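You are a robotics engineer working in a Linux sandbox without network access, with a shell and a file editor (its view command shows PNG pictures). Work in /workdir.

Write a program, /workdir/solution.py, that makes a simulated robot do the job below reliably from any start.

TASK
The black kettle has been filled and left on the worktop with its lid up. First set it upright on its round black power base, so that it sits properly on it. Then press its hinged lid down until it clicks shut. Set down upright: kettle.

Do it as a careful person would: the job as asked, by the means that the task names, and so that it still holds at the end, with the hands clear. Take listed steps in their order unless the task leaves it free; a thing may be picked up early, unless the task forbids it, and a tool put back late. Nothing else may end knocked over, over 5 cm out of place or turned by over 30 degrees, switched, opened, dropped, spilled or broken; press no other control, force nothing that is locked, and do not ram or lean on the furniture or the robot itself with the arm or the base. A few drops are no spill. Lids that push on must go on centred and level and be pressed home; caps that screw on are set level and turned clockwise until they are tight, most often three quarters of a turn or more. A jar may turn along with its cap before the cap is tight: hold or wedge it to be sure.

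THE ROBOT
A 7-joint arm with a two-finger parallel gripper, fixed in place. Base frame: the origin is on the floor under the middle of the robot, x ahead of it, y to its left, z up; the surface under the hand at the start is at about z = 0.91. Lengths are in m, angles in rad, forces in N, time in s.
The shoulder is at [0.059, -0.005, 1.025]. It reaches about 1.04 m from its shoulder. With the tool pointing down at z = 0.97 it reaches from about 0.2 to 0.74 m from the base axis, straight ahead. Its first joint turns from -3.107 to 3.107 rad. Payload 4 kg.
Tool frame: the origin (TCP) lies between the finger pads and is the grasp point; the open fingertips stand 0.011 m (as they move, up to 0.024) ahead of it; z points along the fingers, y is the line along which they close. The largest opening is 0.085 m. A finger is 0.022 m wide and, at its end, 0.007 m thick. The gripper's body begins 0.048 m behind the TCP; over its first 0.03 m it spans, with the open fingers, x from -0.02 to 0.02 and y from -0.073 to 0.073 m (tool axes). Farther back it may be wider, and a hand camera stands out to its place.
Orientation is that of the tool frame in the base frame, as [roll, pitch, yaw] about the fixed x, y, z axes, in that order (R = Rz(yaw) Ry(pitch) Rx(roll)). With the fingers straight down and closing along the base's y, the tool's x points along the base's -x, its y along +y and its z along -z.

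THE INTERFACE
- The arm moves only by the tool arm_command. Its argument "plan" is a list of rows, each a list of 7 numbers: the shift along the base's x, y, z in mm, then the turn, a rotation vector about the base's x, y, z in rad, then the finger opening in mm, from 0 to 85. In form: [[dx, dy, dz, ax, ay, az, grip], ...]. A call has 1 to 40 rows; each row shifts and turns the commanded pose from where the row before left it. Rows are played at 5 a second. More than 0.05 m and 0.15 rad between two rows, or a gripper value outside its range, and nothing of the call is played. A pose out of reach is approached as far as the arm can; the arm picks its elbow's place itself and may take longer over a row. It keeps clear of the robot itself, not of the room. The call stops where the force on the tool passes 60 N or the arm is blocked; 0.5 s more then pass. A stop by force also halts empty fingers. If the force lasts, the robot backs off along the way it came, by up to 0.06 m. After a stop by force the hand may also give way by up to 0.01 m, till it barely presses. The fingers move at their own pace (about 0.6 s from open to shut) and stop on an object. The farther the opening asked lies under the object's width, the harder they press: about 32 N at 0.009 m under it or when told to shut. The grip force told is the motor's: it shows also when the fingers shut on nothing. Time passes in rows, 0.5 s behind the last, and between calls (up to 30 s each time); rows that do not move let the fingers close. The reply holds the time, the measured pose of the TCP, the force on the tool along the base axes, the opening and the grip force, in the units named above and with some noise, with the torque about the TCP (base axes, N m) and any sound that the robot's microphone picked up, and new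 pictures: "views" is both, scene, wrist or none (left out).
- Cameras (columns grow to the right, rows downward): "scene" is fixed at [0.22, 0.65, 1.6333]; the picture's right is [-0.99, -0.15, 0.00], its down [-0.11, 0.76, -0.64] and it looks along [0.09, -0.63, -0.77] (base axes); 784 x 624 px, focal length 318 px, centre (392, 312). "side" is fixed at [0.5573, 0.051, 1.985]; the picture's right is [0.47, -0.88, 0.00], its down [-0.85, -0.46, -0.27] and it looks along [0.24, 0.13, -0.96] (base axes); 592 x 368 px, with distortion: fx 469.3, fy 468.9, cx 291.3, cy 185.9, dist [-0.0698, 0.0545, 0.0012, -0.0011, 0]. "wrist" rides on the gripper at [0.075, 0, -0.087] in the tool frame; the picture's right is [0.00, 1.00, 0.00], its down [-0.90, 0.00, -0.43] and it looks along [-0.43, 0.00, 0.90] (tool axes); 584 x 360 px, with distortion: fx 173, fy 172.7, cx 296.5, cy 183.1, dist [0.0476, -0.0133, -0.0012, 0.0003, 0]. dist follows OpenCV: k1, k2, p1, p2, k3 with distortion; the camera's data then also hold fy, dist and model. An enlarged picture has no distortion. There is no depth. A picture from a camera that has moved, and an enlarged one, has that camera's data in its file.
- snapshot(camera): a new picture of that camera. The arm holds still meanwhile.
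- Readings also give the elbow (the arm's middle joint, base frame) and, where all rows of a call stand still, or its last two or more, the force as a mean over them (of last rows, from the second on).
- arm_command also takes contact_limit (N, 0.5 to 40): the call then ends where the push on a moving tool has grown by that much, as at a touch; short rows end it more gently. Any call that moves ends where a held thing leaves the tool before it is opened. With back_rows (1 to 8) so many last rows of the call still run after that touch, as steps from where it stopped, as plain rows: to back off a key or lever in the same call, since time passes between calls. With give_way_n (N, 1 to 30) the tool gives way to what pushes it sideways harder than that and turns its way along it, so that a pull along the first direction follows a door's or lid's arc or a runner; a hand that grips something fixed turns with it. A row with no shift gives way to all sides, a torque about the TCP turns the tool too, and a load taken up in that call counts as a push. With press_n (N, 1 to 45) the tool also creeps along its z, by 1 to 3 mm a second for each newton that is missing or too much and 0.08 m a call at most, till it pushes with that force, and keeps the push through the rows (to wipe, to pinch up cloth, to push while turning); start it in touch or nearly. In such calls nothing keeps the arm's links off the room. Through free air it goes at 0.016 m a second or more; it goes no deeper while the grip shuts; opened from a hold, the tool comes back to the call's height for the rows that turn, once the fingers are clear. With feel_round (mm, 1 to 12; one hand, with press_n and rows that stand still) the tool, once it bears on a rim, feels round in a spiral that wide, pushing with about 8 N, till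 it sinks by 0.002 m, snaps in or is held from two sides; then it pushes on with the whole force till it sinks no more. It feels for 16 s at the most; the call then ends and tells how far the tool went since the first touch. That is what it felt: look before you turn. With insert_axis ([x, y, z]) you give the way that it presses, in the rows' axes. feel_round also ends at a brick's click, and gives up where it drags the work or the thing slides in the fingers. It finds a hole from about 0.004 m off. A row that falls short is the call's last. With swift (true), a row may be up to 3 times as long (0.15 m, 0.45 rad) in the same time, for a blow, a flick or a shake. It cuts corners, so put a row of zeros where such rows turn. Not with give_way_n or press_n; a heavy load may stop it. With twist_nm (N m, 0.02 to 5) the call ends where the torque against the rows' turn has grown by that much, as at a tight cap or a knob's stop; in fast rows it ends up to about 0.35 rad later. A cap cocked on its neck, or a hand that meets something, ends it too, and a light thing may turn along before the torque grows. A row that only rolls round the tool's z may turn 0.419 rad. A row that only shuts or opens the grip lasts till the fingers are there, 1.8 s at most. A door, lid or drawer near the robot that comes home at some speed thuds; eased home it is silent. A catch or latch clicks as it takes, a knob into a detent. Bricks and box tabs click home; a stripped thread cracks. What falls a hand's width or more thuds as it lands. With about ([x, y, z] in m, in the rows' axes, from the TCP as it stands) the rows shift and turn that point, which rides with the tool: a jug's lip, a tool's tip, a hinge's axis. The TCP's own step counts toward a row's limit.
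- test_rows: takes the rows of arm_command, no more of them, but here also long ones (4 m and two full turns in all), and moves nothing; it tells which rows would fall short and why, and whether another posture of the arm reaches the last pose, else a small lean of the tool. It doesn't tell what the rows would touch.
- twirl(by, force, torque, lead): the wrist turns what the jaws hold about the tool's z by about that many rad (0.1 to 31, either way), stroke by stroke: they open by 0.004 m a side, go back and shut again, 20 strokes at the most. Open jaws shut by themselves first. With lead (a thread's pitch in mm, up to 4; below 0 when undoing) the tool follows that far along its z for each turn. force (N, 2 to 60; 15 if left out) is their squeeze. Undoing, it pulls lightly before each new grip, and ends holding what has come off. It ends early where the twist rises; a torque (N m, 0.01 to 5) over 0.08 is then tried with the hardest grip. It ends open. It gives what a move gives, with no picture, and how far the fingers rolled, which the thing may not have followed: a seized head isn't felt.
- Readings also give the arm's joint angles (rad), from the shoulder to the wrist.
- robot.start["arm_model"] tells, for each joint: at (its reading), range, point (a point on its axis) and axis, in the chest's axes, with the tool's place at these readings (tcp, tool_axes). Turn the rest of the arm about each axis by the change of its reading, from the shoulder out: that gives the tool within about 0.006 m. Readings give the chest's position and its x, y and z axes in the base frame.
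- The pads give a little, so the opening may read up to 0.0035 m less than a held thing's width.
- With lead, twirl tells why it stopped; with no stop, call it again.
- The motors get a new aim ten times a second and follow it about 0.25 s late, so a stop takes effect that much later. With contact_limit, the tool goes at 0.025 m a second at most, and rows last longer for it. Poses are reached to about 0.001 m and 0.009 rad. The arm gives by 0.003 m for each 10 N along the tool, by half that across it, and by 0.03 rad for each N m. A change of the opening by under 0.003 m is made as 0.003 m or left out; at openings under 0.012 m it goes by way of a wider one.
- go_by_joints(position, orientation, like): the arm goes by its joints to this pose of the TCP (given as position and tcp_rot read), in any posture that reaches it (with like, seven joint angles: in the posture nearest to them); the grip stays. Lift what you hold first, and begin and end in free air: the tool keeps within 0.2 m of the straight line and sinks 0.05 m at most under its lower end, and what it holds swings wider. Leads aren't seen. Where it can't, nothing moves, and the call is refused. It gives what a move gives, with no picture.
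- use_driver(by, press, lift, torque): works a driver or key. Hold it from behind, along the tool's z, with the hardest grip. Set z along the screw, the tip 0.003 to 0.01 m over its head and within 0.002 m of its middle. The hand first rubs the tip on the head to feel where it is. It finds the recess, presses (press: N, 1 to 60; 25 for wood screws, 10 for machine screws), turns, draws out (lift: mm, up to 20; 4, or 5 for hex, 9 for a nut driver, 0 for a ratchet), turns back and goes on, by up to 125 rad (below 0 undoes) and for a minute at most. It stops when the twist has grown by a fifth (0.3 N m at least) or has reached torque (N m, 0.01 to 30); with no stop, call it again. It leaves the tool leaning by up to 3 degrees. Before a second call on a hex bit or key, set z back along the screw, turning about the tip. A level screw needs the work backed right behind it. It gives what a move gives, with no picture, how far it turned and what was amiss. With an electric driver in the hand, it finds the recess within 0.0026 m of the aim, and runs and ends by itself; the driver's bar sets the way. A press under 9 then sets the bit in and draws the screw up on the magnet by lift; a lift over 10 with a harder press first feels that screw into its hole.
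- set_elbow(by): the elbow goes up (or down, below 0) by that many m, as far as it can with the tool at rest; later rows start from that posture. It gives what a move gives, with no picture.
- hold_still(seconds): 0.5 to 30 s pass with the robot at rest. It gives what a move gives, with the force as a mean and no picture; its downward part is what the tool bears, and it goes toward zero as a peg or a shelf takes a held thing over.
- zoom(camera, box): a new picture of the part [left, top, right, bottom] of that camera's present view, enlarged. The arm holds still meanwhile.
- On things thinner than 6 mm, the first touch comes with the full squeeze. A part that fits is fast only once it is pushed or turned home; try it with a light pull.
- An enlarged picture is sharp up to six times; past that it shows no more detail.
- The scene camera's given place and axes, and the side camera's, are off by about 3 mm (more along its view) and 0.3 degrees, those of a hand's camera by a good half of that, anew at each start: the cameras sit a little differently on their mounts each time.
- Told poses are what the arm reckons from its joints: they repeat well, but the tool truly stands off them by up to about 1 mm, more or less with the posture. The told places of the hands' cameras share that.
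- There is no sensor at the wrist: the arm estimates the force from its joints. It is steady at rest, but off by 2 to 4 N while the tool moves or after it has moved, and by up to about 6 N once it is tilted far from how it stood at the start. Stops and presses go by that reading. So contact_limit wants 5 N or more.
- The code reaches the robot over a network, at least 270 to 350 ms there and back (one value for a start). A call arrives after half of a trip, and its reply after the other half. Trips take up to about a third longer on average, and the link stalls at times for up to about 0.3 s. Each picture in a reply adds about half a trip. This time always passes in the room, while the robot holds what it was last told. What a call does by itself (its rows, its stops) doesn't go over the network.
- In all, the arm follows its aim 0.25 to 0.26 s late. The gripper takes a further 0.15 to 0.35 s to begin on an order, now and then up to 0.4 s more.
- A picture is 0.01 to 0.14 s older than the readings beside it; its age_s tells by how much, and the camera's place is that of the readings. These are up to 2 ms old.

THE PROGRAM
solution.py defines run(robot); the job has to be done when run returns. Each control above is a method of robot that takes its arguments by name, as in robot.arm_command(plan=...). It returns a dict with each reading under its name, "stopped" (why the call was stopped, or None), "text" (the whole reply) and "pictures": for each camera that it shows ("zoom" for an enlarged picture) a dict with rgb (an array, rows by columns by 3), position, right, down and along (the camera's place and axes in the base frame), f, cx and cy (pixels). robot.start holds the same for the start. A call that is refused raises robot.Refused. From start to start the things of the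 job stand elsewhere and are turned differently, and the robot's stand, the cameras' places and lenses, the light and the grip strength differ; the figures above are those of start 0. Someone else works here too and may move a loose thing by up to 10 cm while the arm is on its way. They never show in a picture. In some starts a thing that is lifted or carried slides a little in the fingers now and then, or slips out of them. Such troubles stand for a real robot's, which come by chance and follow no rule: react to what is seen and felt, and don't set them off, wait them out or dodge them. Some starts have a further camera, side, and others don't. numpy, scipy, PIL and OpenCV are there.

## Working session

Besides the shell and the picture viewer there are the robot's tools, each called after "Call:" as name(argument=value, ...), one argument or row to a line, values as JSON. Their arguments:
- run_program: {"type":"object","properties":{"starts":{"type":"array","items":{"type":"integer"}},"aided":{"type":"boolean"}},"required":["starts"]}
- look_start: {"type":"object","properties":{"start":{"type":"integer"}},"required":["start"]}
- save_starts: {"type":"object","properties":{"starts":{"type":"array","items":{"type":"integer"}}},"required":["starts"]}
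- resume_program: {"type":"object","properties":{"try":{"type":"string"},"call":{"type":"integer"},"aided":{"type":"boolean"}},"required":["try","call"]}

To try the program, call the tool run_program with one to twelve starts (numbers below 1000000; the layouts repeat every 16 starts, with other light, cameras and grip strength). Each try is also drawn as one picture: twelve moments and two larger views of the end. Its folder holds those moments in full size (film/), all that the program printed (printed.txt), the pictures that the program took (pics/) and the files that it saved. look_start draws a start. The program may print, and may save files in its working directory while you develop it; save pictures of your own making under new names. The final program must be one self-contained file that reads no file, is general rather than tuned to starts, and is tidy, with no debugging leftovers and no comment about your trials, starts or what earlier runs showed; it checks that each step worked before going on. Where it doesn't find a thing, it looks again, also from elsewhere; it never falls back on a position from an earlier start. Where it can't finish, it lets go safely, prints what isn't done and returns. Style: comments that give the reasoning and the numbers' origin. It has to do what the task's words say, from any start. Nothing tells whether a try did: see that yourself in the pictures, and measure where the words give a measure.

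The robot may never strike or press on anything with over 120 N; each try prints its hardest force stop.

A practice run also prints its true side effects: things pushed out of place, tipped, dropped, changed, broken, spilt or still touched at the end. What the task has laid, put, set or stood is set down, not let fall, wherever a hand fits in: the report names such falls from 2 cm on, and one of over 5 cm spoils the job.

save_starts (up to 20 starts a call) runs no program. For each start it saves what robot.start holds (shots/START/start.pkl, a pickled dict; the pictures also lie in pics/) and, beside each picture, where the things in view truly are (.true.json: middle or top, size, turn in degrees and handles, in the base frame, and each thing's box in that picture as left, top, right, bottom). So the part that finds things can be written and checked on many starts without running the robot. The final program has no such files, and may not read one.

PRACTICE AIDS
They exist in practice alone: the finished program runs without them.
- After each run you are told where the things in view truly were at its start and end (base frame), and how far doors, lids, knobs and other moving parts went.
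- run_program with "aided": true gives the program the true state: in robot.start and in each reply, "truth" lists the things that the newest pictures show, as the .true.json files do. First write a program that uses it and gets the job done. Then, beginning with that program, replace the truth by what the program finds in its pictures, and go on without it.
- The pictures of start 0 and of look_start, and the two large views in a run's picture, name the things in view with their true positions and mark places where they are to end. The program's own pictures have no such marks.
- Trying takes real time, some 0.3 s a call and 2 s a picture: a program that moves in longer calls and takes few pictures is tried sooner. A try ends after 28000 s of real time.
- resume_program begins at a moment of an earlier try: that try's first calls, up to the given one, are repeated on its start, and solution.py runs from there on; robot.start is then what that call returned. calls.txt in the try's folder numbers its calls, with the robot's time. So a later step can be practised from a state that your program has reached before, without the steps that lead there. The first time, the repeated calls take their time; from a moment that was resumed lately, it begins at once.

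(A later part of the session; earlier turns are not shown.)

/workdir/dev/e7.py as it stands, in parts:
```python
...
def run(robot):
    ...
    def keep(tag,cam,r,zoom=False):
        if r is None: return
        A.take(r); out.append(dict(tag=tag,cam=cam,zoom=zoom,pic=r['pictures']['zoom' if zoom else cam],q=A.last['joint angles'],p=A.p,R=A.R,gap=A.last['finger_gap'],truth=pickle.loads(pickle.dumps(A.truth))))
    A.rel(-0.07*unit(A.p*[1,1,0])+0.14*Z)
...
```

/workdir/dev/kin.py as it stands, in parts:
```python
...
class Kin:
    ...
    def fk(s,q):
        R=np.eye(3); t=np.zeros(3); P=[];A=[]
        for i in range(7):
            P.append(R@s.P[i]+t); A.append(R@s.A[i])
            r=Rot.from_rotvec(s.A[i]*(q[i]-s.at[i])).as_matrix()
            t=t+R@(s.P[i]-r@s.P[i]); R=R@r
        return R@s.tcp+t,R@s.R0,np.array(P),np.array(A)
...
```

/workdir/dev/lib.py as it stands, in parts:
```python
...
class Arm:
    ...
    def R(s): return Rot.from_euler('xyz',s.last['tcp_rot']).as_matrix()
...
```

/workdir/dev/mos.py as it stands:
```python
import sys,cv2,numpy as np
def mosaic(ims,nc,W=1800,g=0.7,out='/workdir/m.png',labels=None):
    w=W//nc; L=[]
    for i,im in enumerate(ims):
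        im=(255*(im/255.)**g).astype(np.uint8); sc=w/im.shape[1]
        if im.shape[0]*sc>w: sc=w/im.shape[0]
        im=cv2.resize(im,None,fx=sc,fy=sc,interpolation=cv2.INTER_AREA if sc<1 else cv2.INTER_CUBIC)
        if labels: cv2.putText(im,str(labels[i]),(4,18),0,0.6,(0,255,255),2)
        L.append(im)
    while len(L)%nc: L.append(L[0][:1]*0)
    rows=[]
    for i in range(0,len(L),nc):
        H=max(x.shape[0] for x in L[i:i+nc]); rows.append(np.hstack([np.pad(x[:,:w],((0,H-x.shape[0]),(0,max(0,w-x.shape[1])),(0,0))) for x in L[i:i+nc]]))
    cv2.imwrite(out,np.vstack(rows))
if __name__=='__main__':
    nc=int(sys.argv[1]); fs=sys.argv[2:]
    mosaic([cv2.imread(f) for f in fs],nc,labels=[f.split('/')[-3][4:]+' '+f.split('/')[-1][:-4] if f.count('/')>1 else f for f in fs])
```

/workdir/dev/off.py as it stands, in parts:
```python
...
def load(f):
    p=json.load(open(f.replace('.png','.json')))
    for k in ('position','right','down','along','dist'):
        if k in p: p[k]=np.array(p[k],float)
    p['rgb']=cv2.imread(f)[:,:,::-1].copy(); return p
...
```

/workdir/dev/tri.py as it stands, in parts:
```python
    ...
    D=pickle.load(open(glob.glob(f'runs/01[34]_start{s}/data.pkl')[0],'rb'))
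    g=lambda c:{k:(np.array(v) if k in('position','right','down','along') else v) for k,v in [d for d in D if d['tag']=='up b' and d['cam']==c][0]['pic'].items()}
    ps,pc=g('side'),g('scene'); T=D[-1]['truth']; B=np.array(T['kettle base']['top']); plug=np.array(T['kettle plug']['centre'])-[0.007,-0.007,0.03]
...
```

View /workdir/m.png

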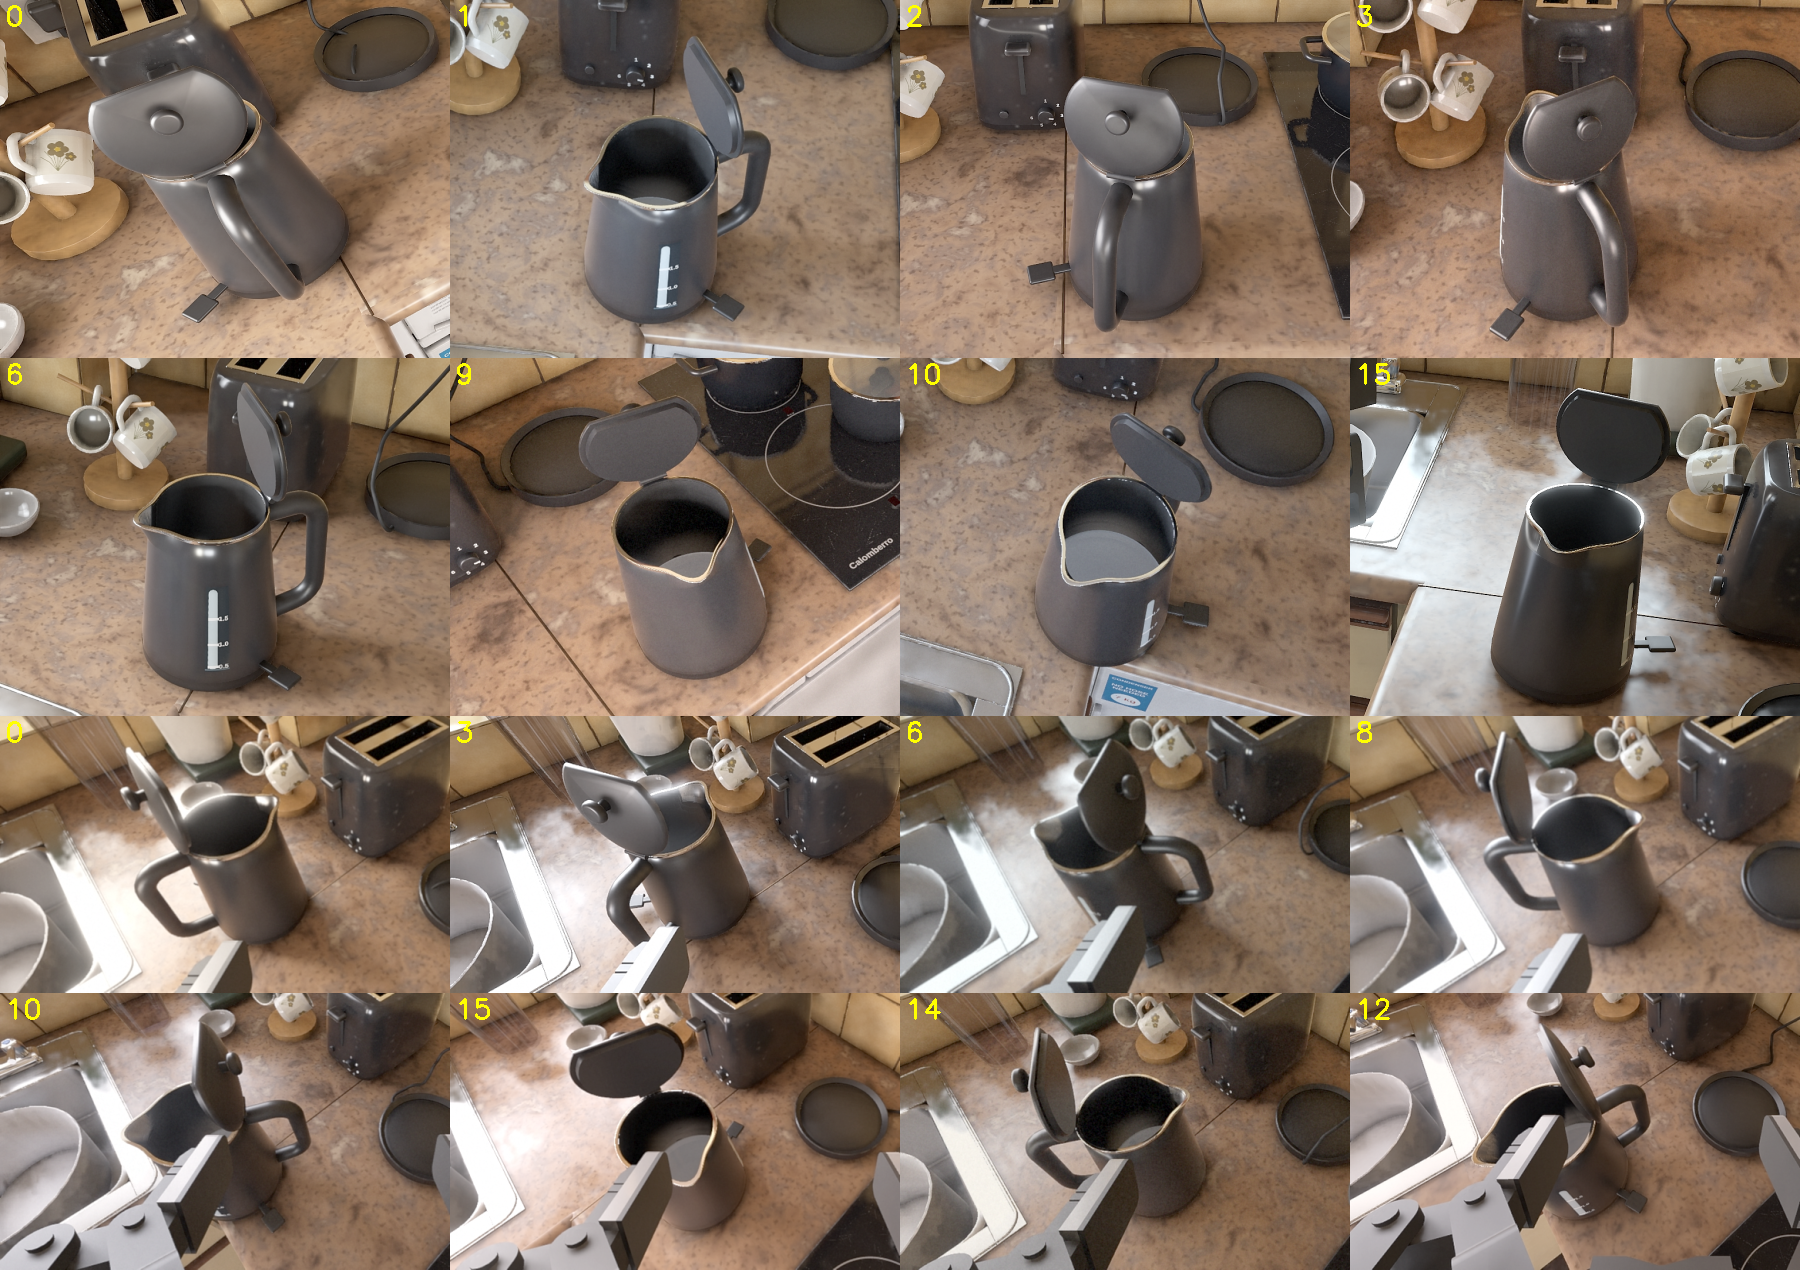

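```bash
mkdir -p /workdir/src; cd /workdir; cat > src/a_geom.py <<'E'
import cv2
import numpy as np
from scipy import ndimage
from scipy.spatial.transform import Rotation

UP = np.array([0.0, 0.0, 1.0])
TOP = 0.91
deg = np.radians


def unit(v):
    return v / np.linalg.norm(v, axis=-1, keepdims=True)


def level(angle):
    return np.stack([np.cos(angle), np.sin(angle), np.zeros_like(angle)], -1)


def bearing(v):
    return np.arctan2(v[..., 1], v[..., 0])


def wrap(angle):
    return (angle + np.pi) % (2 * np.pi) - np.pi


def turn(vector):
    return Rotation.from_rotvec(vector).as_matrix()


def turn_between(start, end):
    return Rotation.from_matrix(end @ start.T).as_rotvec()


def ring(radius, height, n=40):
    return radius * level(np.arange(n) * 2 * np.pi / n) + height * UP


def box(xs, ys, zs):
    return np.array([[x, y, z] for x in xs for y in ys for z in zs], float)
E
cat > dev/shape0.py <<'E'
SH=dict(body=[[76,0],[78,4],[78,16],[70.5,105],[62.5,192],[60,196]],
 spout=[[-78,4,196],[-55,25,196],[-64,5,165]],
 handle=[[60,178,13],[80,181,13],[98,180,13],[113,172,12.5],[122,155,12],[125,113,11.5],[127,72,11],[121,53,10.5],[102,43,10],[74,38,10]],
 lid=[61,-1,4,12,-48],knob=[-11,13,18,28],switch=[97,125,11,20,24,-75],
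 base=[[89.5,0],[89.5,12],[88,23]])
def kettle_parts(lid,S=SH):
    parts=[np.vstack([ring(r,z) for r,z in S['body']])]
    parts.append(np.array([[x,s*y,z] for x,y,z in S['spout'] for s in(-1,1)],float))
    H=np.array(S['handle'],float); a=np.arange(16)*np.pi/8
    n=unit(np.gradient(H[:,:2],axis=0))
    rings=[np.column_stack([x-t[1]*r*np.cos(a),r*np.sin(a),z+t[0]*r*np.cos(a)]) for (x,z,r),t in zip(H,n)]
    parts+=[np.vstack(p) for p in zip(rings,rings[1:])]
    s=S['switch']; parts.append(box(s[:2],(-s[2],s[2]),s[3:5])@turn(deg(s[5])*UP).T)
    r,z0,z1,z2,cut=S['lid']; plate=np.vstack([ring(r,199+z0),ring(r,199+z1)]); plate[:,0]=np.maximum(plate[:,0],cut)
    k=S['knob']; hinge=np.array([61.5,0,199])
    for p in (np.vstack([plate,[[k[0],0,199+z2]]]),np.vstack([ring(k[1],199+k[2],16),ring(k[1],199+k[3],16)])+[k[0],0,0]):
        parts.append((p-hinge)@turn([0,lid,0]).T+hinge)
    return [p/1000 for p in parts]
def base_parts(S=SH): return [np.vstack([ring(r,z,48) for r,z in S['base']])/1000]
E
cat > src/c_view.py <<'E'


def hand_parts(gap):
    g = 1000 * gap
    tip = 24.5 - 13.5 * (g / 85) ** 2.6
    parts = []
    for side in (-1, 1):
        pad = np.vstack([box((-11, 11), (g / 2, g / 2 + 7), [tip]),
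                         box((-11, 11), (g / 2, g / 2 + 13), (tip - 7, tip - 38))])
        link = np.vstack([box((-w, w), [y], [z]) for w, y, z in (
            (19, g / 2, tip - 40), (13, g / 2 + 13, tip - 36), (13, g / 2 + 29, tip - 48),
            (13, 62 + g / 12, -60 - 0.3 * g), (13, 40, -95), (19, 6, -80))])
        parts += [pad * [1, side, 1], link * [1, side, 1]]
    parts += [np.vstack([box((-20, 20), (-20, 20), [-48]), box((-30, 30), (-42, 42), (-80, -105))]),
              box((-54, -30), (-22, 22), (-122, -82)),
              np.vstack([box((64, 97), (-13, 13), (-112, -82)), box([30], (-8, 8), (-126, -114))]),
              box((30, 76), (-46, 46), (-170, -135)),
              np.vstack([ring(42, -100, 12), ring(42, -260, 12)])]
    return [p / 1000 for p in parts]


class View:
    def __init__(self, picture, mount_error, robot_parts):
        self.eye = np.array(picture['position'], float)
        self.axes = np.array([picture['right'], picture['down'], picture['along']], float)
        self.f = picture['f']
        self.centre = np.array([picture['cx'], picture['cy']], float)
        self.mount_error = mount_error
        rgb = np.ascontiguousarray(picture['rgb'])
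        if 'dist' in picture:
            (cx, cy), f = self.centre, self.f
            lens = np.array([[f, 0, cx], [0, picture.get('fy', f), cy], [0, 0, 1]])
            rgb = cv2.undistort(rgb, lens, np.array(picture['dist'], float), None,
                                np.array([[f, 0, cx], [0, f, cy], [0, 0, 1]]))
        self.rgb = rgb
        hidden = ndimage.binary_opening(rgb.max(2) == 0, np.ones((3, 3))).astype(np.uint8) if 'dist' in picture else np.zeros(rgb.shape[:2], np.uint8)
        for part in robot_parts:
            if self.depth(part).max() > 0.01:
                cv2.fillConvexPoly(hidden, cv2.convexHull(self.project(part).astype(np.int32)), 1)
        hidden = cv2.dilate(hidden, np.ones((5, 5), np.uint8))
        self.log = np.log(cv2.GaussianBlur(rgb.astype(np.float32), (0, 0), 0.9) + 10)
        self.log[hidden > 0] = np.nan
        self.tone = self.log @ np.float32([1.5, 0.0, -0.5])

    def depth(self, points):
        return (points - self.eye) @ self.axes[2]

    def project(self, points):
        local = (points - self.eye) @ self.axes.T
        return self.centre + self.f * local[..., :2] / np.maximum(local[..., 2:], 0.005)

    def sample(self, pixels, image=None):
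        image = self.tone if image is None else image
        flat = pixels.reshape(-1, 2)
        values = ndimage.map_coordinates(image, flat.T[::-1], order=1, cval=np.nan)
        return values.reshape(pixels.shape[:-1])


class Thing:
    def __init__(self, parts, foot, axes):
        self.parts, self.foot, self.axes = parts, np.array(foot, float), axes
        self.support = 0.0

    def placed(self):
        return [p @ self.axes.T + self.foot for p in self.parts]


def outline(view, things, spacing=0.005):
    hulls, found = [], []
    for index, thing in enumerate(things):
        for part in thing.placed():
            if view.depth(part).min() < 0.01:
                part = part[view.depth(part) > 0.01]
                if len(part) < 4:
                    continue
            pixels = view.project(part)
            a = cv2.convexHull(pixels.astype(np.float32), returnPoints=False)[:, 0]
            b = np.roll(a, -1)
            normal = unit((pixels[b] - pixels[a]) @ [[0, -1], [1, 0]] + 1e-9)
            hulls.append((normal, (normal * pixels[a]).sum(1)))
            length = np.linalg.norm(pixels[b] - pixels[a], axis=1) * view.depth(part[a]) / view.f
            run = np.r_[0, np.cumsum(length)]
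            at = np.arange(spacing / 2, run[-1], spacing)
            edge = np.searchsorted(run, at) - 1
            share = ((at - run[edge]) / length[edge])[:, None]
            found.append(np.column_stack([part[a[edge]] * (1 - share) + part[b[edge]] * share,
                                          normal[edge], np.full(len(edge), index)]))
    if not found:
        return np.zeros((0, 3)), np.zeros((0, 2)), np.zeros(0, int)
    found = np.vstack(found)
    points, normals = found[:, :3], found[:, 3:5]
    outside = view.project(points) + normals * (0.002 * view.f / view.depth(points))[:, None]
    keep = np.isfinite(view.sample(outside))
    for normal, offset in hulls:
        keep &= (outside @ normal.T - offset).max(1) > 0
    return points[keep], normals[keep], found[keep, 5].astype(int)


def find_edges(view, points, normals, reach):
    scale = view.f / view.depth(points)
    steps = np.linspace(-reach, reach, 25)
    half = np.maximum(1.0, scale * max(0.0008, reach / 10))[:, None, None] * normals[:, None]
    along = (0.0015 * scale)[:, None, None] * (normals @ [[0, 1], [-1, 0]])[:, None]
    line = view.project(points)[:, None] + (scale[:, None] * steps)[..., None] * normals[:, None]
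    rise = sum(view.sample(line + half + k * along) - view.sample(line - half + k * along) for k in (-1, 0, 1)) / 3
    rise = np.nan_to_num(np.maximum(rise, -0.4 * rise))
    peak = (rise[:, 1:-1] >= rise[:, :-2]) & (rise[:, 1:-1] > rise[:, 2:])
    best = 1 + (peak * rise[:, 1:-1] * np.exp(-(steps[1:-1] / reach) ** 2)).argmax(1)
    before, at, after = (rise[np.arange(len(best)), best + k] for k in (-1, 0, 1))
    offset = steps[best] + (steps[1] - steps[0]) * np.clip(0.5 * (after - before) / (2 * at - before - after + 1e-6), -0.5, 0.5)
    return offset, peak.any(1) * np.clip((at - 0.04) / 0.2, 0, 1)


def fit(things, slack, views, reaches=(0.012, 0.012, 0.008, 0.006, 0.004, 0.003, 0.003)):
    n = 6 * len(things)
    sigma = np.r_[np.ravel(slack), np.repeat([v.mount_error for v in views], 2)]
    moved = np.zeros(len(sigma))
    centres = [v.centre for v in views]
    for reach in reaches:
        rows, errors, strengths, owners = [np.zeros((0, len(sigma)))], [[]], [[]], [[]]
        for k, view in enumerate(views):
            view.centre = centres[k] + view.f * moved[n + 2 * k:n + 2 * k + 2]
            points, normals, owner = outline(view, things)
            if len(points):
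                offset, strength = find_edges(view, points, normals, reach)
                depth = view.depth(points)
                slope = ((view.project(points) - view.centre) * normals).sum(1) / view.f
                outward = np.column_stack([normals, -slope]) @ view.axes
                row = np.zeros((len(points), len(sigma)))
                for i, thing in enumerate(things):
                    row[:, 6 * i:6 * i + 6] = (owner == i)[:, None] * np.hstack([outward, np.cross(points - thing.foot, outward)])
                row[:, n + 2 * k:n + 2 * k + 2] = normals * depth[:, None]
                rows.append(row), errors.append(offset), strengths.append(strength), owners.append(owner)
            view.centre = centres[k]
        rows, errors, strengths, owners = map(np.concatenate, (rows, errors, strengths, owners))
        step = np.zeros(len(sigma))
        for width in (reach, reach / 2, reach / 3, reach / 3):
            weight = strengths / (1 + ((errors - rows @ step) / width) ** 2) ** 2 / 0.003 ** 2
            information = (rows.T * weight) @ rows + np.diag(sigma ** -2.0)
            step = np.linalg.solve(information, (rows.T * weight) @ errors - moved / sigma ** 2)
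        moved += step
        for i, thing in enumerate(things):
            thing.foot = thing.foot + step[6 * i:6 * i + 3]
            thing.axes = turn(step[6 * i + 3:6 * i + 6]) @ thing.axes
    agree = strengths * np.exp(-((errors - rows @ step) / 0.0015) ** 2)
    doubt = np.sqrt(np.diag(np.linalg.inv(information)))
    for i, thing in enumerate(things):
        thing.support = agree[owners == i].sum() / ((owners == i).sum() + 10)
        thing.doubt = doubt[6 * i:6 * i + 6]
    return moved[n:].reshape(-1, 2)
E
cat > dev/h.py <<'E'
import sys,pickle,glob,time,json,copy
sys.path.insert(0,'/workdir/dev')
for f in ('src/a_geom.py','dev/shape0.py','src/c_view.py'): exec(open('/workdir/'+f).read())
from mos import mosaic
from kin import Kin
np.set_printoptions(precision=3,suppress=True,linewidth=200)
def data(s): return pickle.load(open(glob.glob(f'/workdir/runs/01[34]_start{s}/data.pkl')[0],'rb'))
BALL=np.vstack([ring(np.cos(e),np.sin(e),8) for e in(-1,-.35,.35,1)])
def mkview(pic,cam,p,R,gap,q=None,K=None):
    parts=[x@R.T+p for x in hand_parts(gap)]
    if cam=='wrist': parts=parts[:5]
    elif K is not None:
        P=K.fk(q)[2]; ch=[p-0.26*R[:,2],P[5],P[3],P[1]]
        parts+=[np.vstack([a+0.065*BALL,b+0.065*BALL]) for a,b in zip(ch,ch[1:])]
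    return View(pic,0.005 if cam=='wrist' else 0.007,parts)
def kin_of(s): return Kin(pickle.load(open(f'/workdir/shots/{s}/start.pkl','rb'))['arm_model'])
def dview(d,K): return mkview(d['pic'],d['cam'],d['p'],d['R'],d.get('gap',0.085),d['q'],K)
def tk(T):
    k=T['kettle']; a=deg(k['yaw']); c=np.array(k['centre'])-0.0315*level(a); c[2]=k['centre'][2]-0.098
    return Thing(kettle_parts(deg(T['kettle lid']['now'])),c,turn(a*UP))
def tb(T): return Thing(base_parts(),np.r_[T['kettle base']['top'][:2],0.91],np.eye(3))
def draw(v,things,shift=(0,0),up=1):
    c=v.centre; v.centre=c+v.f*np.array(shift); im=v.rgb[:,:,::-1].copy(); im[np.isnan(v.tone)]//=2
    if up!=1: im=cv2.resize(im,None,fx=up,fy=up,interpolation=cv2.INTER_CUBIC)
    P,N,o=outline(v,things,0.004)
    for u in v.project(P): cv2.circle(im,tuple(int(x) for x in np.round(((u+.5)*up-.5)*16)),14,(0,255,0),-1,cv2.LINE_AA,4)
    v.centre=c; return im
STAND=[0.05,0.05,1e-4,1e-4,1e-4,0.5]; FLAT=[0.05,0.05,1e-4,1e-4,1e-4,1e-4]
E
cat > dev/t1.py <<'E'
from h import *
ims=[]
for s in (1,6,10,15,3,8):
    D=data(s); K=kin_of(s); T=D[-1]['truth']; V=[dview(d,K) for d in D if d['tag'] in('up k','survey k')]
    k=tk(T); k0=tk(T); t=time.time(); sh=fit([k],[STAND],V)
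    print(s,(k.foot-k0.foot)*1000,np.degrees(turn_between(k0.axes,k.axes)),round(k.support,2),k.doubt*1000,round(time.time()-t,2))
    ims.append(draw(V[0],[k],sh[0]))
mosaic(ims,3)
E
python3 dev/t1.py
```

```text
1 [-0.521  2.586 -0.003] [-0.    -0.     0.822] 0.38 [1.85  1.893 0.1   0.1   0.1   6.113] 0.06
6 [ 1.393 -0.063 -0.005] [-0.    -0.    -0.019] 0.42 [1.917 1.899 0.1   0.1   0.1   5.992] 0.06
10 [ 0.709  0.443 -0.003] [-0.    -0.     0.553] 0.36 [1.816 1.881 0.1   0.1   0.1   5.86 ] 0.06
15 [-5.948  0.046 -0.002] [ 0.    -0.     1.508] 0.35 [ 2.049  1.823  0.1    0.1    0.1   10.292] 0.06
3 [ 0.772  0.053 -0.002] [ 0.     0.    -1.065] 0.41 [1.742 1.986 0.1   0.1   0.1   6.32 ] 0.06
8 [ 4.089 -4.431 -0.002] [ 0.   -0.   -0.52] 0.44 [2.231 1.882 0.1   0.1   0.1   5.388] 0.06
```

View /workdir/m.png

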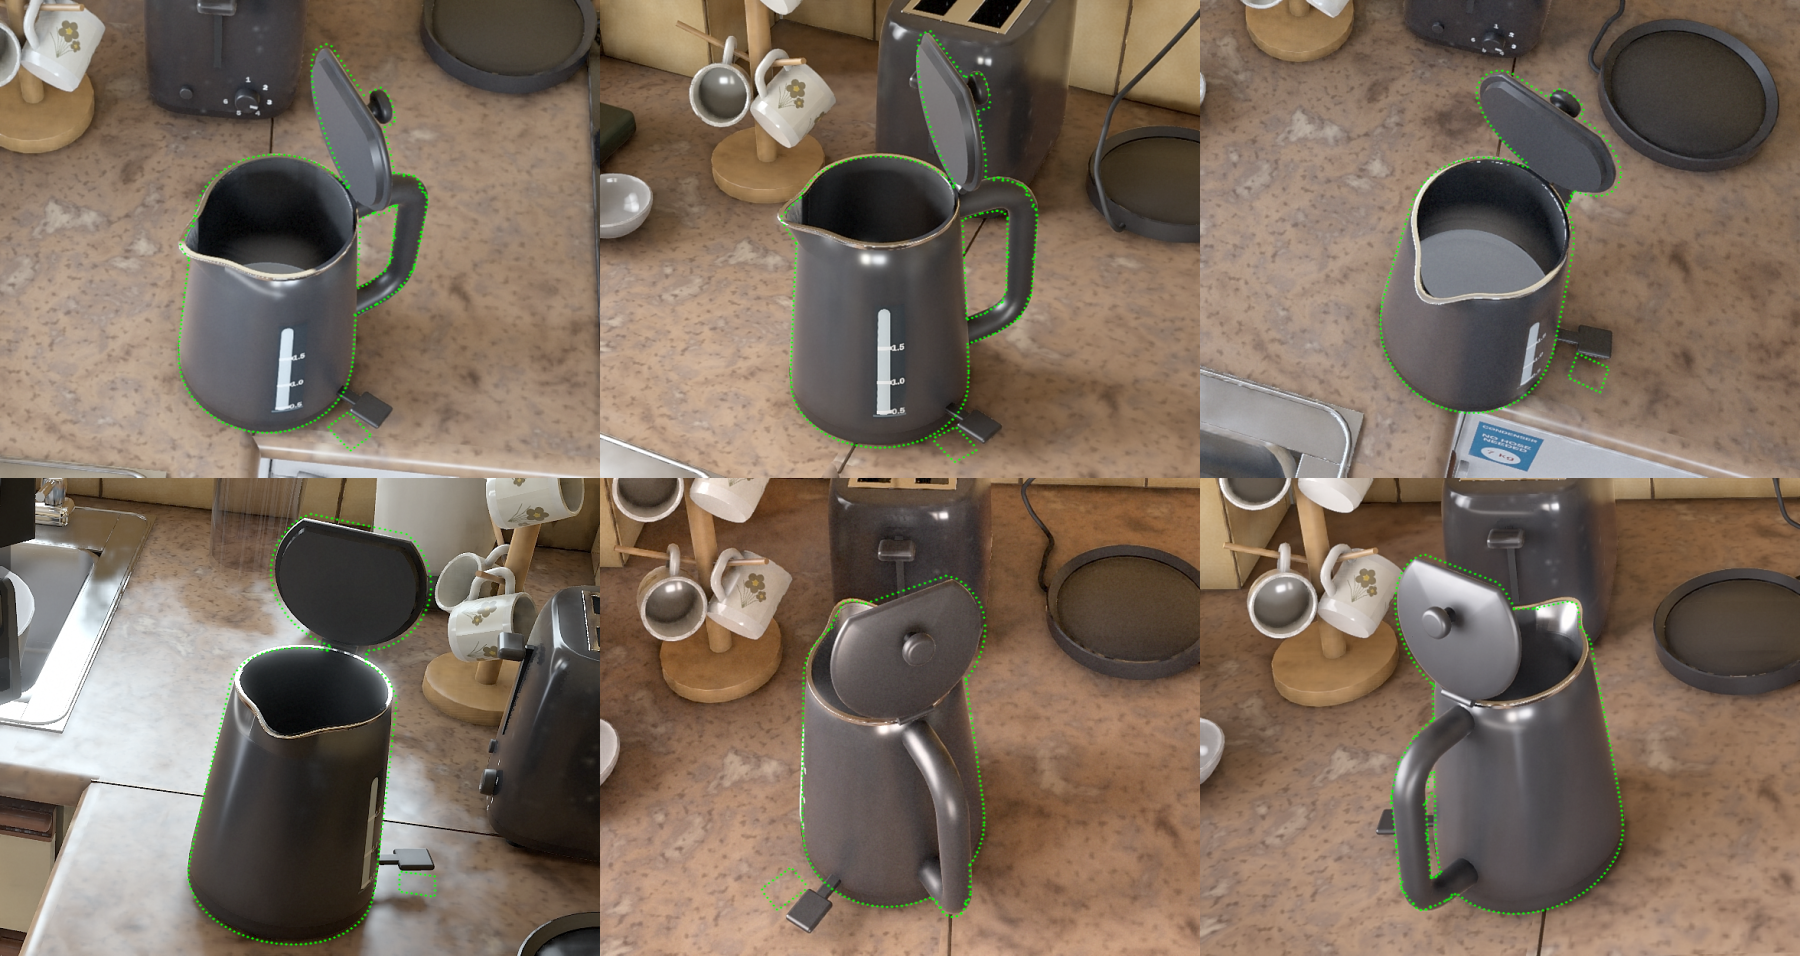

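```bash
cd /workdir; cat > dev/t2.py <<'E'
from h import *
S=copy.deepcopy(SH); S['switch']=[99,125,11,20,24,-60]; S['lid']=[59,-1,4,12,-46]
items=[]
for s in range(16):
    D=data(s); K=kin_of(s); T=D[-1]['truth']
    for d in D:
        if d['tag'] in('up k','survey k'): items.append([dview(d,K),tk(T),'k'])
        if d['tag'] in('up b','near b'): items.append([dview(d,K),tb(T),'b',tk(T)])
def align():
    for it in items:
        v,k=it[:2]; k.parts=kettle_parts(deg(82),S) if it[2]=='k' else base_parts(S)
        v.mount_error=0.02; sh=fit([k]+it[3:],[[1e-4]*5+[0.004]]*len([k]+it[3:]),[v]); v.centre=v.centre+v.f*sh[0]
def score(kind):
    P=kettle_parts(deg(82),S) if kind=='k' else base_parts(S); tot=0
    for it in items:
        if it[2]!=kind: continue
        v,k=it[:2]; k.parts=P; X,N,o=outline(v,[k]+it[3:],0.003); X,N=X[o==0],N[o==0]
        if len(X)<5: continue
        off,st=find_edges(v,X,N,0.004); tot+=(st*(np.exp(-(off/0.001)**2)+np.exp(-(off/0.0025)**2))).mean()/2
    return tot/sum(it[2]==kind for it in items)
slots=[]
for key,val in S.items():
    if isinstance(val[0],list): slots+=[(key,r,j) for r in val for j in range(len(r)) if not(key in('body','base') and j==1 and r[1] in(0,105,12))]
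    else: slots+=[(key,val,j) for j in range(len(val))]
for step in (2,1,1,0.5):
    align(); cur={k:score(k) for k in 'kb'}; print(cur,flush=True)
    for key,r,j in slots:
        kind='b' if key=='base' else 'k'
        for d in (step,-step):
            r[j]+=d; sc=score(kind)
            if sc>cur[kind]+3e-4: cur[kind]=sc; break
            r[j]-=d
    print(S,flush=True)
E
time python3 dev/t2.py
```

```text
{'k': np.float64(0.4439885893816564), 'b': np.float64(0.5676764072733738)}
{'body': [[76, 0], [78, 4], [78, 16], [68.5, 105], [60.5, 192], [58, 196]], 'spout': [[-76, 4, 198], [-53, 25, 198], [-64, 5, 165]], 'handle': [[60, 178, 11], [80, 181, 11], [98, 180, 13], [113, 172, 12.5], [122, 157, 12], [125, 113, 11.5], [127, 72, 11], [119, 53, 10.5], [104, 43, 10], [74, 38, 10]], 'lid': [57, -1, 4, 12, -44], 'knob': [-11, 11, 18, 28], 'switch': [97, 125, 11, 20, 26, -60], 'base': [[89.5, 0], [89.5, 12], [88, 23]]}
{'k': np.float64(0.5249694186348742), 'b': np.float64(0.5678016456566485)}
{'body': [[76, 0], [78, 4], [78, 16], [68.5, 105], [60.5, 192], [57, 196]], 'spout': [[-75, 4, 199], [-52, 25, 198], [-64, 5, 165]], 'handle': [[60, 178, 11], [80, 181, 11], [98, 180, 12], [114, 172, 12.5], [122, 157, 12], [125, 113, 10.5], [126, 71, 11], [119, 53, 10.5], [104, 43, 10], [74, 38, 11]], 'lid': [57, 0, 3, 13, -43], 'knob': [-12, 11, 18, 27], 'switch': [97, 125, 11, 20, 26, -60], 'base': [[89.5, 0], [90.5, 12], [88, 23]]}
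{'k': np.float64(0.5578133968441904), 'b': np.float64(0.5803091580171991)}
{'body': [[76, 0], [78, 4], [78, 16], [68.5, 105], [60.5, 191], [57, 196]], 'spout': [[-75, 4, 199], [-52, 25, 198], [-64, 5, 165]], 'handle': [[60, 178, 11], [80, 181, 11], [98, 180, 12], [114, 172, 11.5], [121, 158, 12], [125, 113, 10.5], [126, 71, 11], [119, 53, 10.5], [104, 43, 10], [74, 38, 11]], 'lid': [58, 0, 2, 14, -42], 'knob': [-13, 11, 18, 26], 'switch': [97, 125, 11, 20, 26, -60], 'base': [[89.5, 0], [90.5, 12], [88, 23]]}
{'k': np.float64(0.5762130450565754), 'b': np.float64(0.5803364396258749)}
{'body': [[75.5, 0], [78.0, 4.0], [78.0, 16.0], [68.5, 105], [60.5, 191.0], [57.0, 196.0]], 'spout': [[-75.0, 4.0, 199.0], [-51.5, 25.0, 198.0], [-64.0, 5.0, 165.0]], 'handle': [[60.0, 178.0, 11.0], [80.0, 181.0, 11.0], [98.0, 180.0, 12.0], [114.5, 172.0, 11.5], [121.0, 158.0, 11.5], [124.5, 113.0, 10.5], [126.0, 71.0, 11.0], [119.0, 53.0, 10.5], [104.0, 43.0, 10.5], [74.0, 38.0, 11.0]], 'lid': [58.0, -0.5, 2.0, 14.0, -42.0], 'knob': [-13.0, 11.0, 18.0, 26.0], 'switch': [97.0, 125.0, 11.5, 20.0, 25.5, -60.0], 'base': [[90.0, 0], [90.5, 12], [88.5, 22.5]]}
real	1m46.673s
user	1m46.243s
sys	0m0.592s
```

```bash
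cd /workdir; cat > src/b_shapes.py <<'E'


HANDLE = np.array([(60, 178), (80, 181), (98, 180), (114, 172), (121, 158), (125, 113),
                   (126, 71), (119, 53), (104, 43), (74, 38)]) / 1000
BAR = 0.011
HINGE = np.array([0.0615, 0, 0.199])
LID_UP = deg(82)


def kettle_parts(lid):
    body = np.vstack([ring(r, z) for r, z in ((76, 0), (78, 4), (78, 16), (60.5, 191), (57, 196))])
    spout = np.vstack([box([x], (-y, y), [z]) for x, y, z in ((-75, 4, 199), (-52, 25, 198), (-64, 5, 165))])
    switch = box((97, 125), (-11.5, 11.5), (20, 25)) @ turn(deg(-60) * UP).T
    plate = np.vstack([ring(58, 198.5), ring(58, 201), [(-13, 0, 213)]])
    plate[:, 0] = np.maximum(plate[:, 0], -42)
    knob = np.vstack([ring(11, 217, 16), ring(11, 225, 16)]) + (-13, 0, 0)
    hoops = [ring(BAR, 0, 16) @ turn([0, np.arctan2(dr, dz), 0]).T + (r, 0, z)
             for (r, z), (dr, dz) in zip(HANDLE, np.gradient(HANDLE, axis=0))]
    return ([p / 1000 for p in (body, spout, switch)]
            + [(p / 1000 - HINGE) @ turn([0, lid, 0]).T + HINGE for p in (plate, knob)]
            + [np.vstack(pair) for pair in zip(hoops, hoops[1:])])


def base_parts():
    return [np.vstack([ring(r, z, 48) for r, z in ((90, 0), (90, 12), (88.5, 23))]) / 1000]
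E
cat > src/d_find.py <<'E'


STANDING = (0.05, 0.05, 1e-4, 1e-4, 1e-4, 0.5)
LYING = (0.05, 0.05, 1e-4, 1e-4, 1e-4, 1e-4)
LOOSE = (0.03, 0.03, 0.03, 0.15, 0.15, 0.15)


def contrast(view, inside, outside):
    seen = (view.depth(inside) > 0.02)
    rise = np.clip(view.sample(view.project(outside)) - view.sample(view.project(inside)), -0.3, 0.4)
    return np.nan_to_num(rise) * seen


def likely_places(views, profile, heights, count):
    span = np.arange(-1.05, 1.05, 0.01)
    grid = np.stack(np.meshgrid(span, span, [0.0], indexing='ij'), -1)[:, :, 0]
    radius = np.linalg.norm(grid, axis=-1)
    near = (radius > 0.3) & (radius < 1.05) & (grid[..., 0] > -0.2)
    score = np.zeros(radius.shape)
    angle, r, z = np.array(profile, float).T
    for height in heights:
        total = 0
        for view in views:
            places = grid[near][:, None] + height * UP
            outward = level(bearing(view.eye - places) + deg(angle))
            edge = places + r[:, None] * outward + z[:, None] * UP
            sight = unit(view.eye - edge)
            across = 0.011 * unit(outward - sight * (outward * sight).sum(-1, keepdims=True))
            total = total + contrast(view, edge - across, edge + across).mean(1)
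        score[near] = np.maximum(score[near], total)
    peaks = np.argwhere((score == ndimage.maximum_filter(score, 7)) & (score > 0))
    peaks = peaks[np.argsort(-score[tuple(peaks.T)])[:count]]
    return grid[tuple(peaks.T)]


def match(thing, views, others=(), shifts=np.zeros((1, 3))):
    total = np.zeros(len(shifts))
    for view in views:
        points, normals, owner = outline(view, [thing, *others], 0.01)
        across = 0.006 * normals[owner == 0] @ view.axes[:2]
        moved = points[owner == 0] + shifts[:, None]
        total += contrast(view, moved - across, moved + across).sum(1) / (len(across) + 10)
    return total


def search_base(views):
    profile = [(a, 0.09, 0.023 * (abs(a) > 90)) for a in range(-180, 180, 15)]
    found = [Thing(base_parts(), place + TOP * UP, np.eye(3)) for place in likely_places(views, profile, [TOP], 5)]
    for base in found:
        fit([base], [LYING], views)
    return sorted(found, key=lambda thing: -thing.support)


def search_kettle(views):
    profile = [(a, 0.079 - 0.1 * z, z) for a in (-90, 90) for z in np.linspace(0.02, 0.18, 7)]
    profile += [(a, 0.078, 0) for a in range(-60, 61, 20)] + [(a, 0.06, 0.196) for a in range(120, 241, 30)]
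    shifts = box(*[np.linspace(-0.015, 0.015, 7)] * 2, [0])
    found = []
    for place in likely_places(views, profile, [TOP], 4):
        tried = []
        for yaw in deg(np.arange(0, 360, 10)):
            kettle = Thing(kettle_parts(LID_UP), place + TOP * UP, turn(yaw * UP))
            score = match(kettle, views, shifts=shifts)
            kettle.foot += shifts[score.argmax()]
            tried.append((score.max(), kettle))
        found.append(max(tried, key=lambda pair: pair[0])[1])
        fit(found[-1:], [STANDING], views)
    return sorted(found, key=lambda thing: -thing.support)
E
sed -i "s#for f in ('src/a_geom.py','dev/shape0.py','src/c_view.py')#for f in ('src/a_geom.py','src/b_shapes.py','src/c_view.py','src/d_find.py')#; s#^STAND=.*##" dev/h.py
cat > dev/t3.py <<'E'
from h import *
from off import truth
def rep(tag,V,T):
    t=time.time(); ks=search_kettle(V); bs=search_base(V); k0=tk(T); b0=tb(T)
    print(tag,'K',((ks[0].foot-k0.foot)*1000)[:2].round(0),np.degrees(turn_between(k0.axes,ks[0].axes))[2].round(1),[round(float(k.support),2) for k in ks[:2]],'B',((bs[0].foot-b0.foot)*1000)[:2].round(0),[round(float(k.support),2) for k in bs[:2]],round(time.time()-t,1))
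if sys.argv[1]=='a':
  for s in range(16):
    D=data(s); K=kin_of(s); T=D[-1]['truth']
    rep(s,[dview(d,K) for d in D if d['tag'] in('up','survey') and d['cam']!='side'],T)
else:
  for s in range(32):
    S=pickle.load(open(f'/workdir/shots/{s}/start.pkl','rb')); K=kin_of(s); T=data(s%16)[-1]['truth']; R=Rotation.from_euler('xyz',S['tcp_rot']).as_matrix()
    rep(s,[mkview(S['pictures'][c],c,np.array(S['position']),R,0.085,S['joint angles'],K) for c in ('scene',)],T)
E
(python3 dev/t3.py a > /tmp/a.txt &  python3 dev/t3.py b > /tmp/b.txt; wait); cat /tmp/a.txt /tmp/b.txt
```

```text
0 K [ 1. -3.] -1.4 [0.35, 0.14] B [ 4. -3.] [0.48, 0.19] 1.4
1 K [3. 2.] -0.7 [0.35, 0.18] B [3. 0.] [0.42, 0.22] 1.3
2 K [-3.  1.] -1.7 [0.41, 0.13] B [1. 2.] [0.48, 0.19] 1.3
3 K [2. 2.] -1.3 [0.42, 0.14] B [4. 1.] [0.47, 0.18] 1.3
4 K [1. 0.] -0.1 [0.48, 0.19] B [ 4. -3.] [0.47, 0.18] 1.3
5 K [2. 2.] 1.1 [0.32, 0.16] B [ 5. -0.] [0.41, 0.2] 1.2
6 K [-2.  1.] 1.4 [0.31, 0.15] B [ 4. -0.] [0.49, 0.21] 1.3
7 K [-2.  1.] -1.7 [0.38, 0.15] B [1. 1.] [0.35, 0.16] 1.3
8 K [ 7. -4.] -0.5 [0.38, 0.15] B [ 7. -3.] [0.41, 0.17] 1.3
9 K [ 2. -1.] 0.9 [0.49, 0.17] B [ 5. -1.] [0.47, 0.21] 1.3
10 K [1. 3.] 1.0 [0.47, 0.18] B [ 4. -0.] [0.63, 0.13] 1.2
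11 K [3. 1.] 0.0 [0.5, 0.19] B [ 5. -3.] [0.54, 0.14] 1.3
12 K [0. 1.] 0.8 [0.38, 0.15] B [4. 0.] [0.46, 0.14] 1.3
13 K [2. 0.] 0.2 [0.41, 0.16] B [6. 0.] [0.41, 0.16] 1.3
14 K [1. 0.] -0.1 [0.37, 0.13] B [4. 1.] [0.5, 0.19] 1.4
15 K [-2.  2.] 0.7 [0.43, 0.14] B [1. 0.] [0.49, 0.18] 1.3
0 K [ 4. -9.] 150.8 [0.27, 0.18] B [ 11. -17.] [0.71, 0.71] 0.8
1 K [-3.  7.] 4.3 [0.29, 0.24] B [0. 5.] [0.35, 0.19] 0.7
2 K [-0. -2.] 0.4 [0.39, 0.19] B [ 2. -9.] [0.5, 0.24] 0.7
3 K [6. 5.] -0.0 [0.33, 0.13] B [17. -8.] [0.6, 0.2] 0.7
4 K [-1.  8.] -0.3 [0.43, 0.28] B [-5. 14.] [0.4, 0.21] 0.7
5 K [13. -4.] -120.1 [0.28, 0.19] B [12. -4.] [0.36, 0.23] 0.7
6 K [10. -5.] -0.9 [0.29, 0.2] B [-144.  377.] [0.21, 0.15] 0.7
7 K [ 9. -4.] -1.7 [0.46, 0.28] B [113. 212.] [0.2, 0.16] 0.7
8 K [11. -5.] 0.0 [0.42, 0.19] B [ 20. -13.] [0.68, 0.14] 0.7
9 K [ 1. -4.] 1.0 [0.55, 0.19] B [  8. -10.] [0.54, 0.18] 0.7
10 K [ 5. -1.] 0.5 [0.47, 0.22] B [ 8. -4.] [0.7, 0.26] 0.7
11 K [5. 3.] 0.4 [0.48, 0.25] B [11. -3.] [0.55, 0.16] 0.7
12 K [-2. -5.] 0.8 [0.42, 0.22] B [-155.  253.] [0.19, 0.17] 0.7
13 K [  2. -11.] 0.5 [0.49, 0.25] B [ 0. -4.] [0.31, 0.24] 0.7
14 K [9. 3.] 0.7 [0.45, 0.23] B [15.  0.] [0.58, 0.22] 0.7
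15 K [10.  5.] 1.2 [0.57, 0.17] B [11. -3.] [0.56, 0.18] 0.7
16 K [ 4. -5.] 154.2 [0.24, 0.18] B [ 17. -16.] [0.62, 0.62] 0.7
17 K [-2.  2.] 1.2 [0.44, 0.2] B [ 2. -3.] [0.66, 0.15] 0.7
18 K [13. -1.] 0.7 [0.42, 0.21] B [14. -6.] [0.52, 0.34] 0.7
19 K [ 1. -4.] -0.0 [0.49, 0.21] B [  4. -13.] [0.54, 0.26] 0.7
20 K [-4.  9.] 0.6 [0.46, 0.23] B [-9. 16.] [0.38, 0.22] 0.7
21 K [-104.  946.] 45.0 [0.22, 0.17] B [-610.   34.] [0.27, 0.2] 0.7
22 K [-1.  7.] 0.0 [0.42, 0.27] B [ 5. -1.] [0.66, 0.65] 0.7
23 K [ 0. -3.] -0.0 [0.53, 0.17] B [ 5. -4.] [0.59, 0.59] 0.7
24 K [ 9. -9.] -173.7 [0.28, 0.24] B [ 15. -18.] [0.62, 0.24] 0.7
25 K [ 1. -1.] 0.7 [0.45, 0.22] B [ 6. -6.] [0.42, 0.24] 0.7
26 K [ 3. -2.] 0.1 [0.38, 0.18] B [ 10. -13.] [0.47, 0.26] 0.7
27 K [ 1. -8.] -0.5 [0.35, 0.24] B [  9. -15.] [0.37, 0.19] 0.7
28 K [-0.  3.] 0.2 [0.42, 0.21] B [-157.  258.] [0.19, 0.17] 0.7
29 K [13. -6.] 1.2 [0.47, 0.21] B [ 8. -0.] [0.31, 0.29] 0.7
30 K [-288. -202.] -2.7 [0.18, 0.17] B [5. 3.] [0.44, 0.43] 0.7
31 K [ 4. -4.] 0.2 [0.27, 0.17] B [16. -7.] [0.49, 0.2] 0.7
```

```bash
cd /workdir; cat > dev/t4.py <<'E'
from h import *
acc={}
for s in range(16):
    D=data(s); K=kin_of(s); T=D[-1]['truth']; line=f'{s} '
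    for d in D:
        if d['tag']=='start': continue
        v=dview(d,K); v.mount_error=0.05; k,b=tk(T),tb(T)
        th=[k,b] if d['tag'] in('up','survey') else [k] if d['tag'][-1]=='k' else [b]
        sh=fit(th,[[1e-5]*6]*len(th),[v])[0]; acc.setdefault((d['tag'],d['cam']),[]).append(np.r_[sh*1000,th[0].support])
    b=tb(T); b0=tb(T); fit([b],[LYING],[dview(d,K) for d in D if d['tag']=='near b']); line+=f'near b {(b.foot-b0.foot)[:2]*1000} {b.support:.2f}'
    b=tb(T); fit([b],[LYING],[dview(d,K) for d in D if d['tag'] in('near b','up b')]); line+=f' all {(b.foot-b0.foot)[:2]*1000} {b.support:.2f}'
    k=tk(T); k0=tk(T); fit([k],[LOOSE],[dview(d,K) for d in D if d['tag'] in('survey k','up k') and d['cam']!='side']); line+=f' K6 {((k.foot-k0.foot)*1000).round(1)} {np.degrees(turn_between(k0.axes,k.axes)).round(1)} {k.support:.2f}'
    print(line)
for k,v in acc.items(): print(k,np.mean(v,0),np.std(v,0))
E
python3 dev/t4.py
```

```text
0 near b [ 1.22  -0.412] 0.58 all [ 1.162 -0.963] 0.58 K6 [ 0.6 -0.4 -3.9] [ 0.3  0.  -0.8] 0.58
1 near b [ 0.75  -1.823] 0.57 all [ 0.769 -1.543] 0.57 K6 [ 1.2  1.7 -1.3] [ 0.3 -0.   0.5] 0.65
2 near b [-0.802 -0.505] 0.47 all [-0.638 -0.675] 0.60 K6 [-3.1  1.   1.5] [-0.   0.2  0.1] 0.57
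3 near b [0.467 0.589] 0.52 all [1.87  0.163] 0.59 K6 [-0.3  1.9 -0.2] [-0.1  0.1 -0.3] 0.67
4 near b [-1.237 -3.54 ] 0.44 all [-0.697 -2.636] 0.60 K6 [-0.7  0.3  0.3] [ 0.   0.1 -0.5] 0.69
5 near b [0.639 1.649] 0.45 all [0.839 1.96 ] 0.55 K6 [ 2.2  2.6 -1.5] [-0.1 -0.2  0.5] 0.61
6 near b [-0.253 -1.023] 0.54 all [-0.218 -1.161] 0.69 K6 [0.3 0.3 0.4] [-0.  -0.2 -0.1] 0.68
7 near b [-2.866  1.185] 0.48 all [-2.863  1.08 ] 0.37 K6 [-0.1  2.  -2.2] [-0.3 -0.3 -0.4] 0.63
8 near b [ 1.547 -2.207] 0.54 all [ 1.841 -1.852] 0.66 K6 [ 5.3 -1.1 -2.9] [ 0.1  0.1 -0.2] 0.58
9 near b [ 1.733 -0.83 ] 0.63 all [ 1.164 -0.929] 0.52 K6 [ 1.8 -0.6  0.6] [ 0.3 -0.1  0.7] 0.67
10 near b [3.659 1.709] 0.45 all [3.243 1.841] 0.49 K6 [0.4 1.5 1.7] [ 0.  -0.   0.4] 0.63
11 near b [-0.429 -2.023] 0.46 all [-0.003 -2.072] 0.53 K6 [ 1.9 -0.7  0.3] [-0.3 -0.1  0.1] 0.72
12 near b [5.442 1.512] 0.45 all [3.422 0.648] 0.59 K6 [-0.1  1.4  1.5] [ 0.2 -0.   0.7] 0.63
13 near b [5.045 1.103] 0.37 all [2.241 0.979] 0.44 K6 [2.3 0.  0.5] [-0.  -0.3  0.6] 0.68
14 near b [-1.275  0.324] 0.48 all [0.78  0.287] 0.57 K6 [ 0.6  2.8 -4.1] [0.1 0.5 0.4] 0.61
15 near b [-2.081  1.215] 0.55 all [-1.746  0.403] 0.64 K6 [-0.9 -0.2 -2.7] [-0.2  0.2  1. ] 0.65
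('up', 'scene') [-1.643 -1.61   0.389] [4.39  4.099 0.076]
('up k', 'scene') [-0.197 -0.019  0.656] [4.047 3.915 0.041]
('up b', 'scene') [0.948 0.377 0.612] [4.934 4.154 0.166]
('up', 'side') [-2.256 -1.559  0.271] [1.889 2.472 0.087]
('up k', 'side') [-1.046 -0.914  0.457] [1.927 2.048 0.056]
('up b', 'side') [-1.249 -0.092  0.487] [1.409 2.443 0.142]
('survey', 'wrist') [-0.715 -3.468  0.307] [3.193 3.209 0.1  ]
('survey k', 'wrist') [-1.696 -0.495  0.531] [3.805 5.053 0.093]
('survey b', 'wrist') [-0.105 -2.296  0.616] [3.446 2.806 0.04 ]
('near', 'wrist') [-1.05  -4.487  0.51 ] [4.575 4.564 0.049]
('near b', 'wrist') [ 0.387 -3.858  0.505] [4.348 3.934 0.064]
```

```bash
cd /workdir; sed -i "s/self.centre = np.array(\[picture\['cx'\], picture\['cy'\]\], float)/self.centre = np.array([picture['cx'], picture['cy']], float) - 0.5/" src/c_view.py; cat > dev/t5.py <<'E'
from h import *
ims=[]
for s in (12,13,10,4,7,9):
    D=data(s); K=kin_of(s); T=D[-1]['truth']; v=[dview(d,K) for d in D if d['tag']=='near b'][0]
    b=tb(T); sh=fit([b],[LYING],[v]); im=draw(v,[b],sh[0],2); u=((v.project(b.foot+[0,0,.012]))*2).astype(int); ims.append(im[u[1]-230:u[1]+230,u[0]-270:u[0]+270])
mosaic(ims,3,g=0.6)
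E
python3 dev/t5.py
```

```text
(no output)
```

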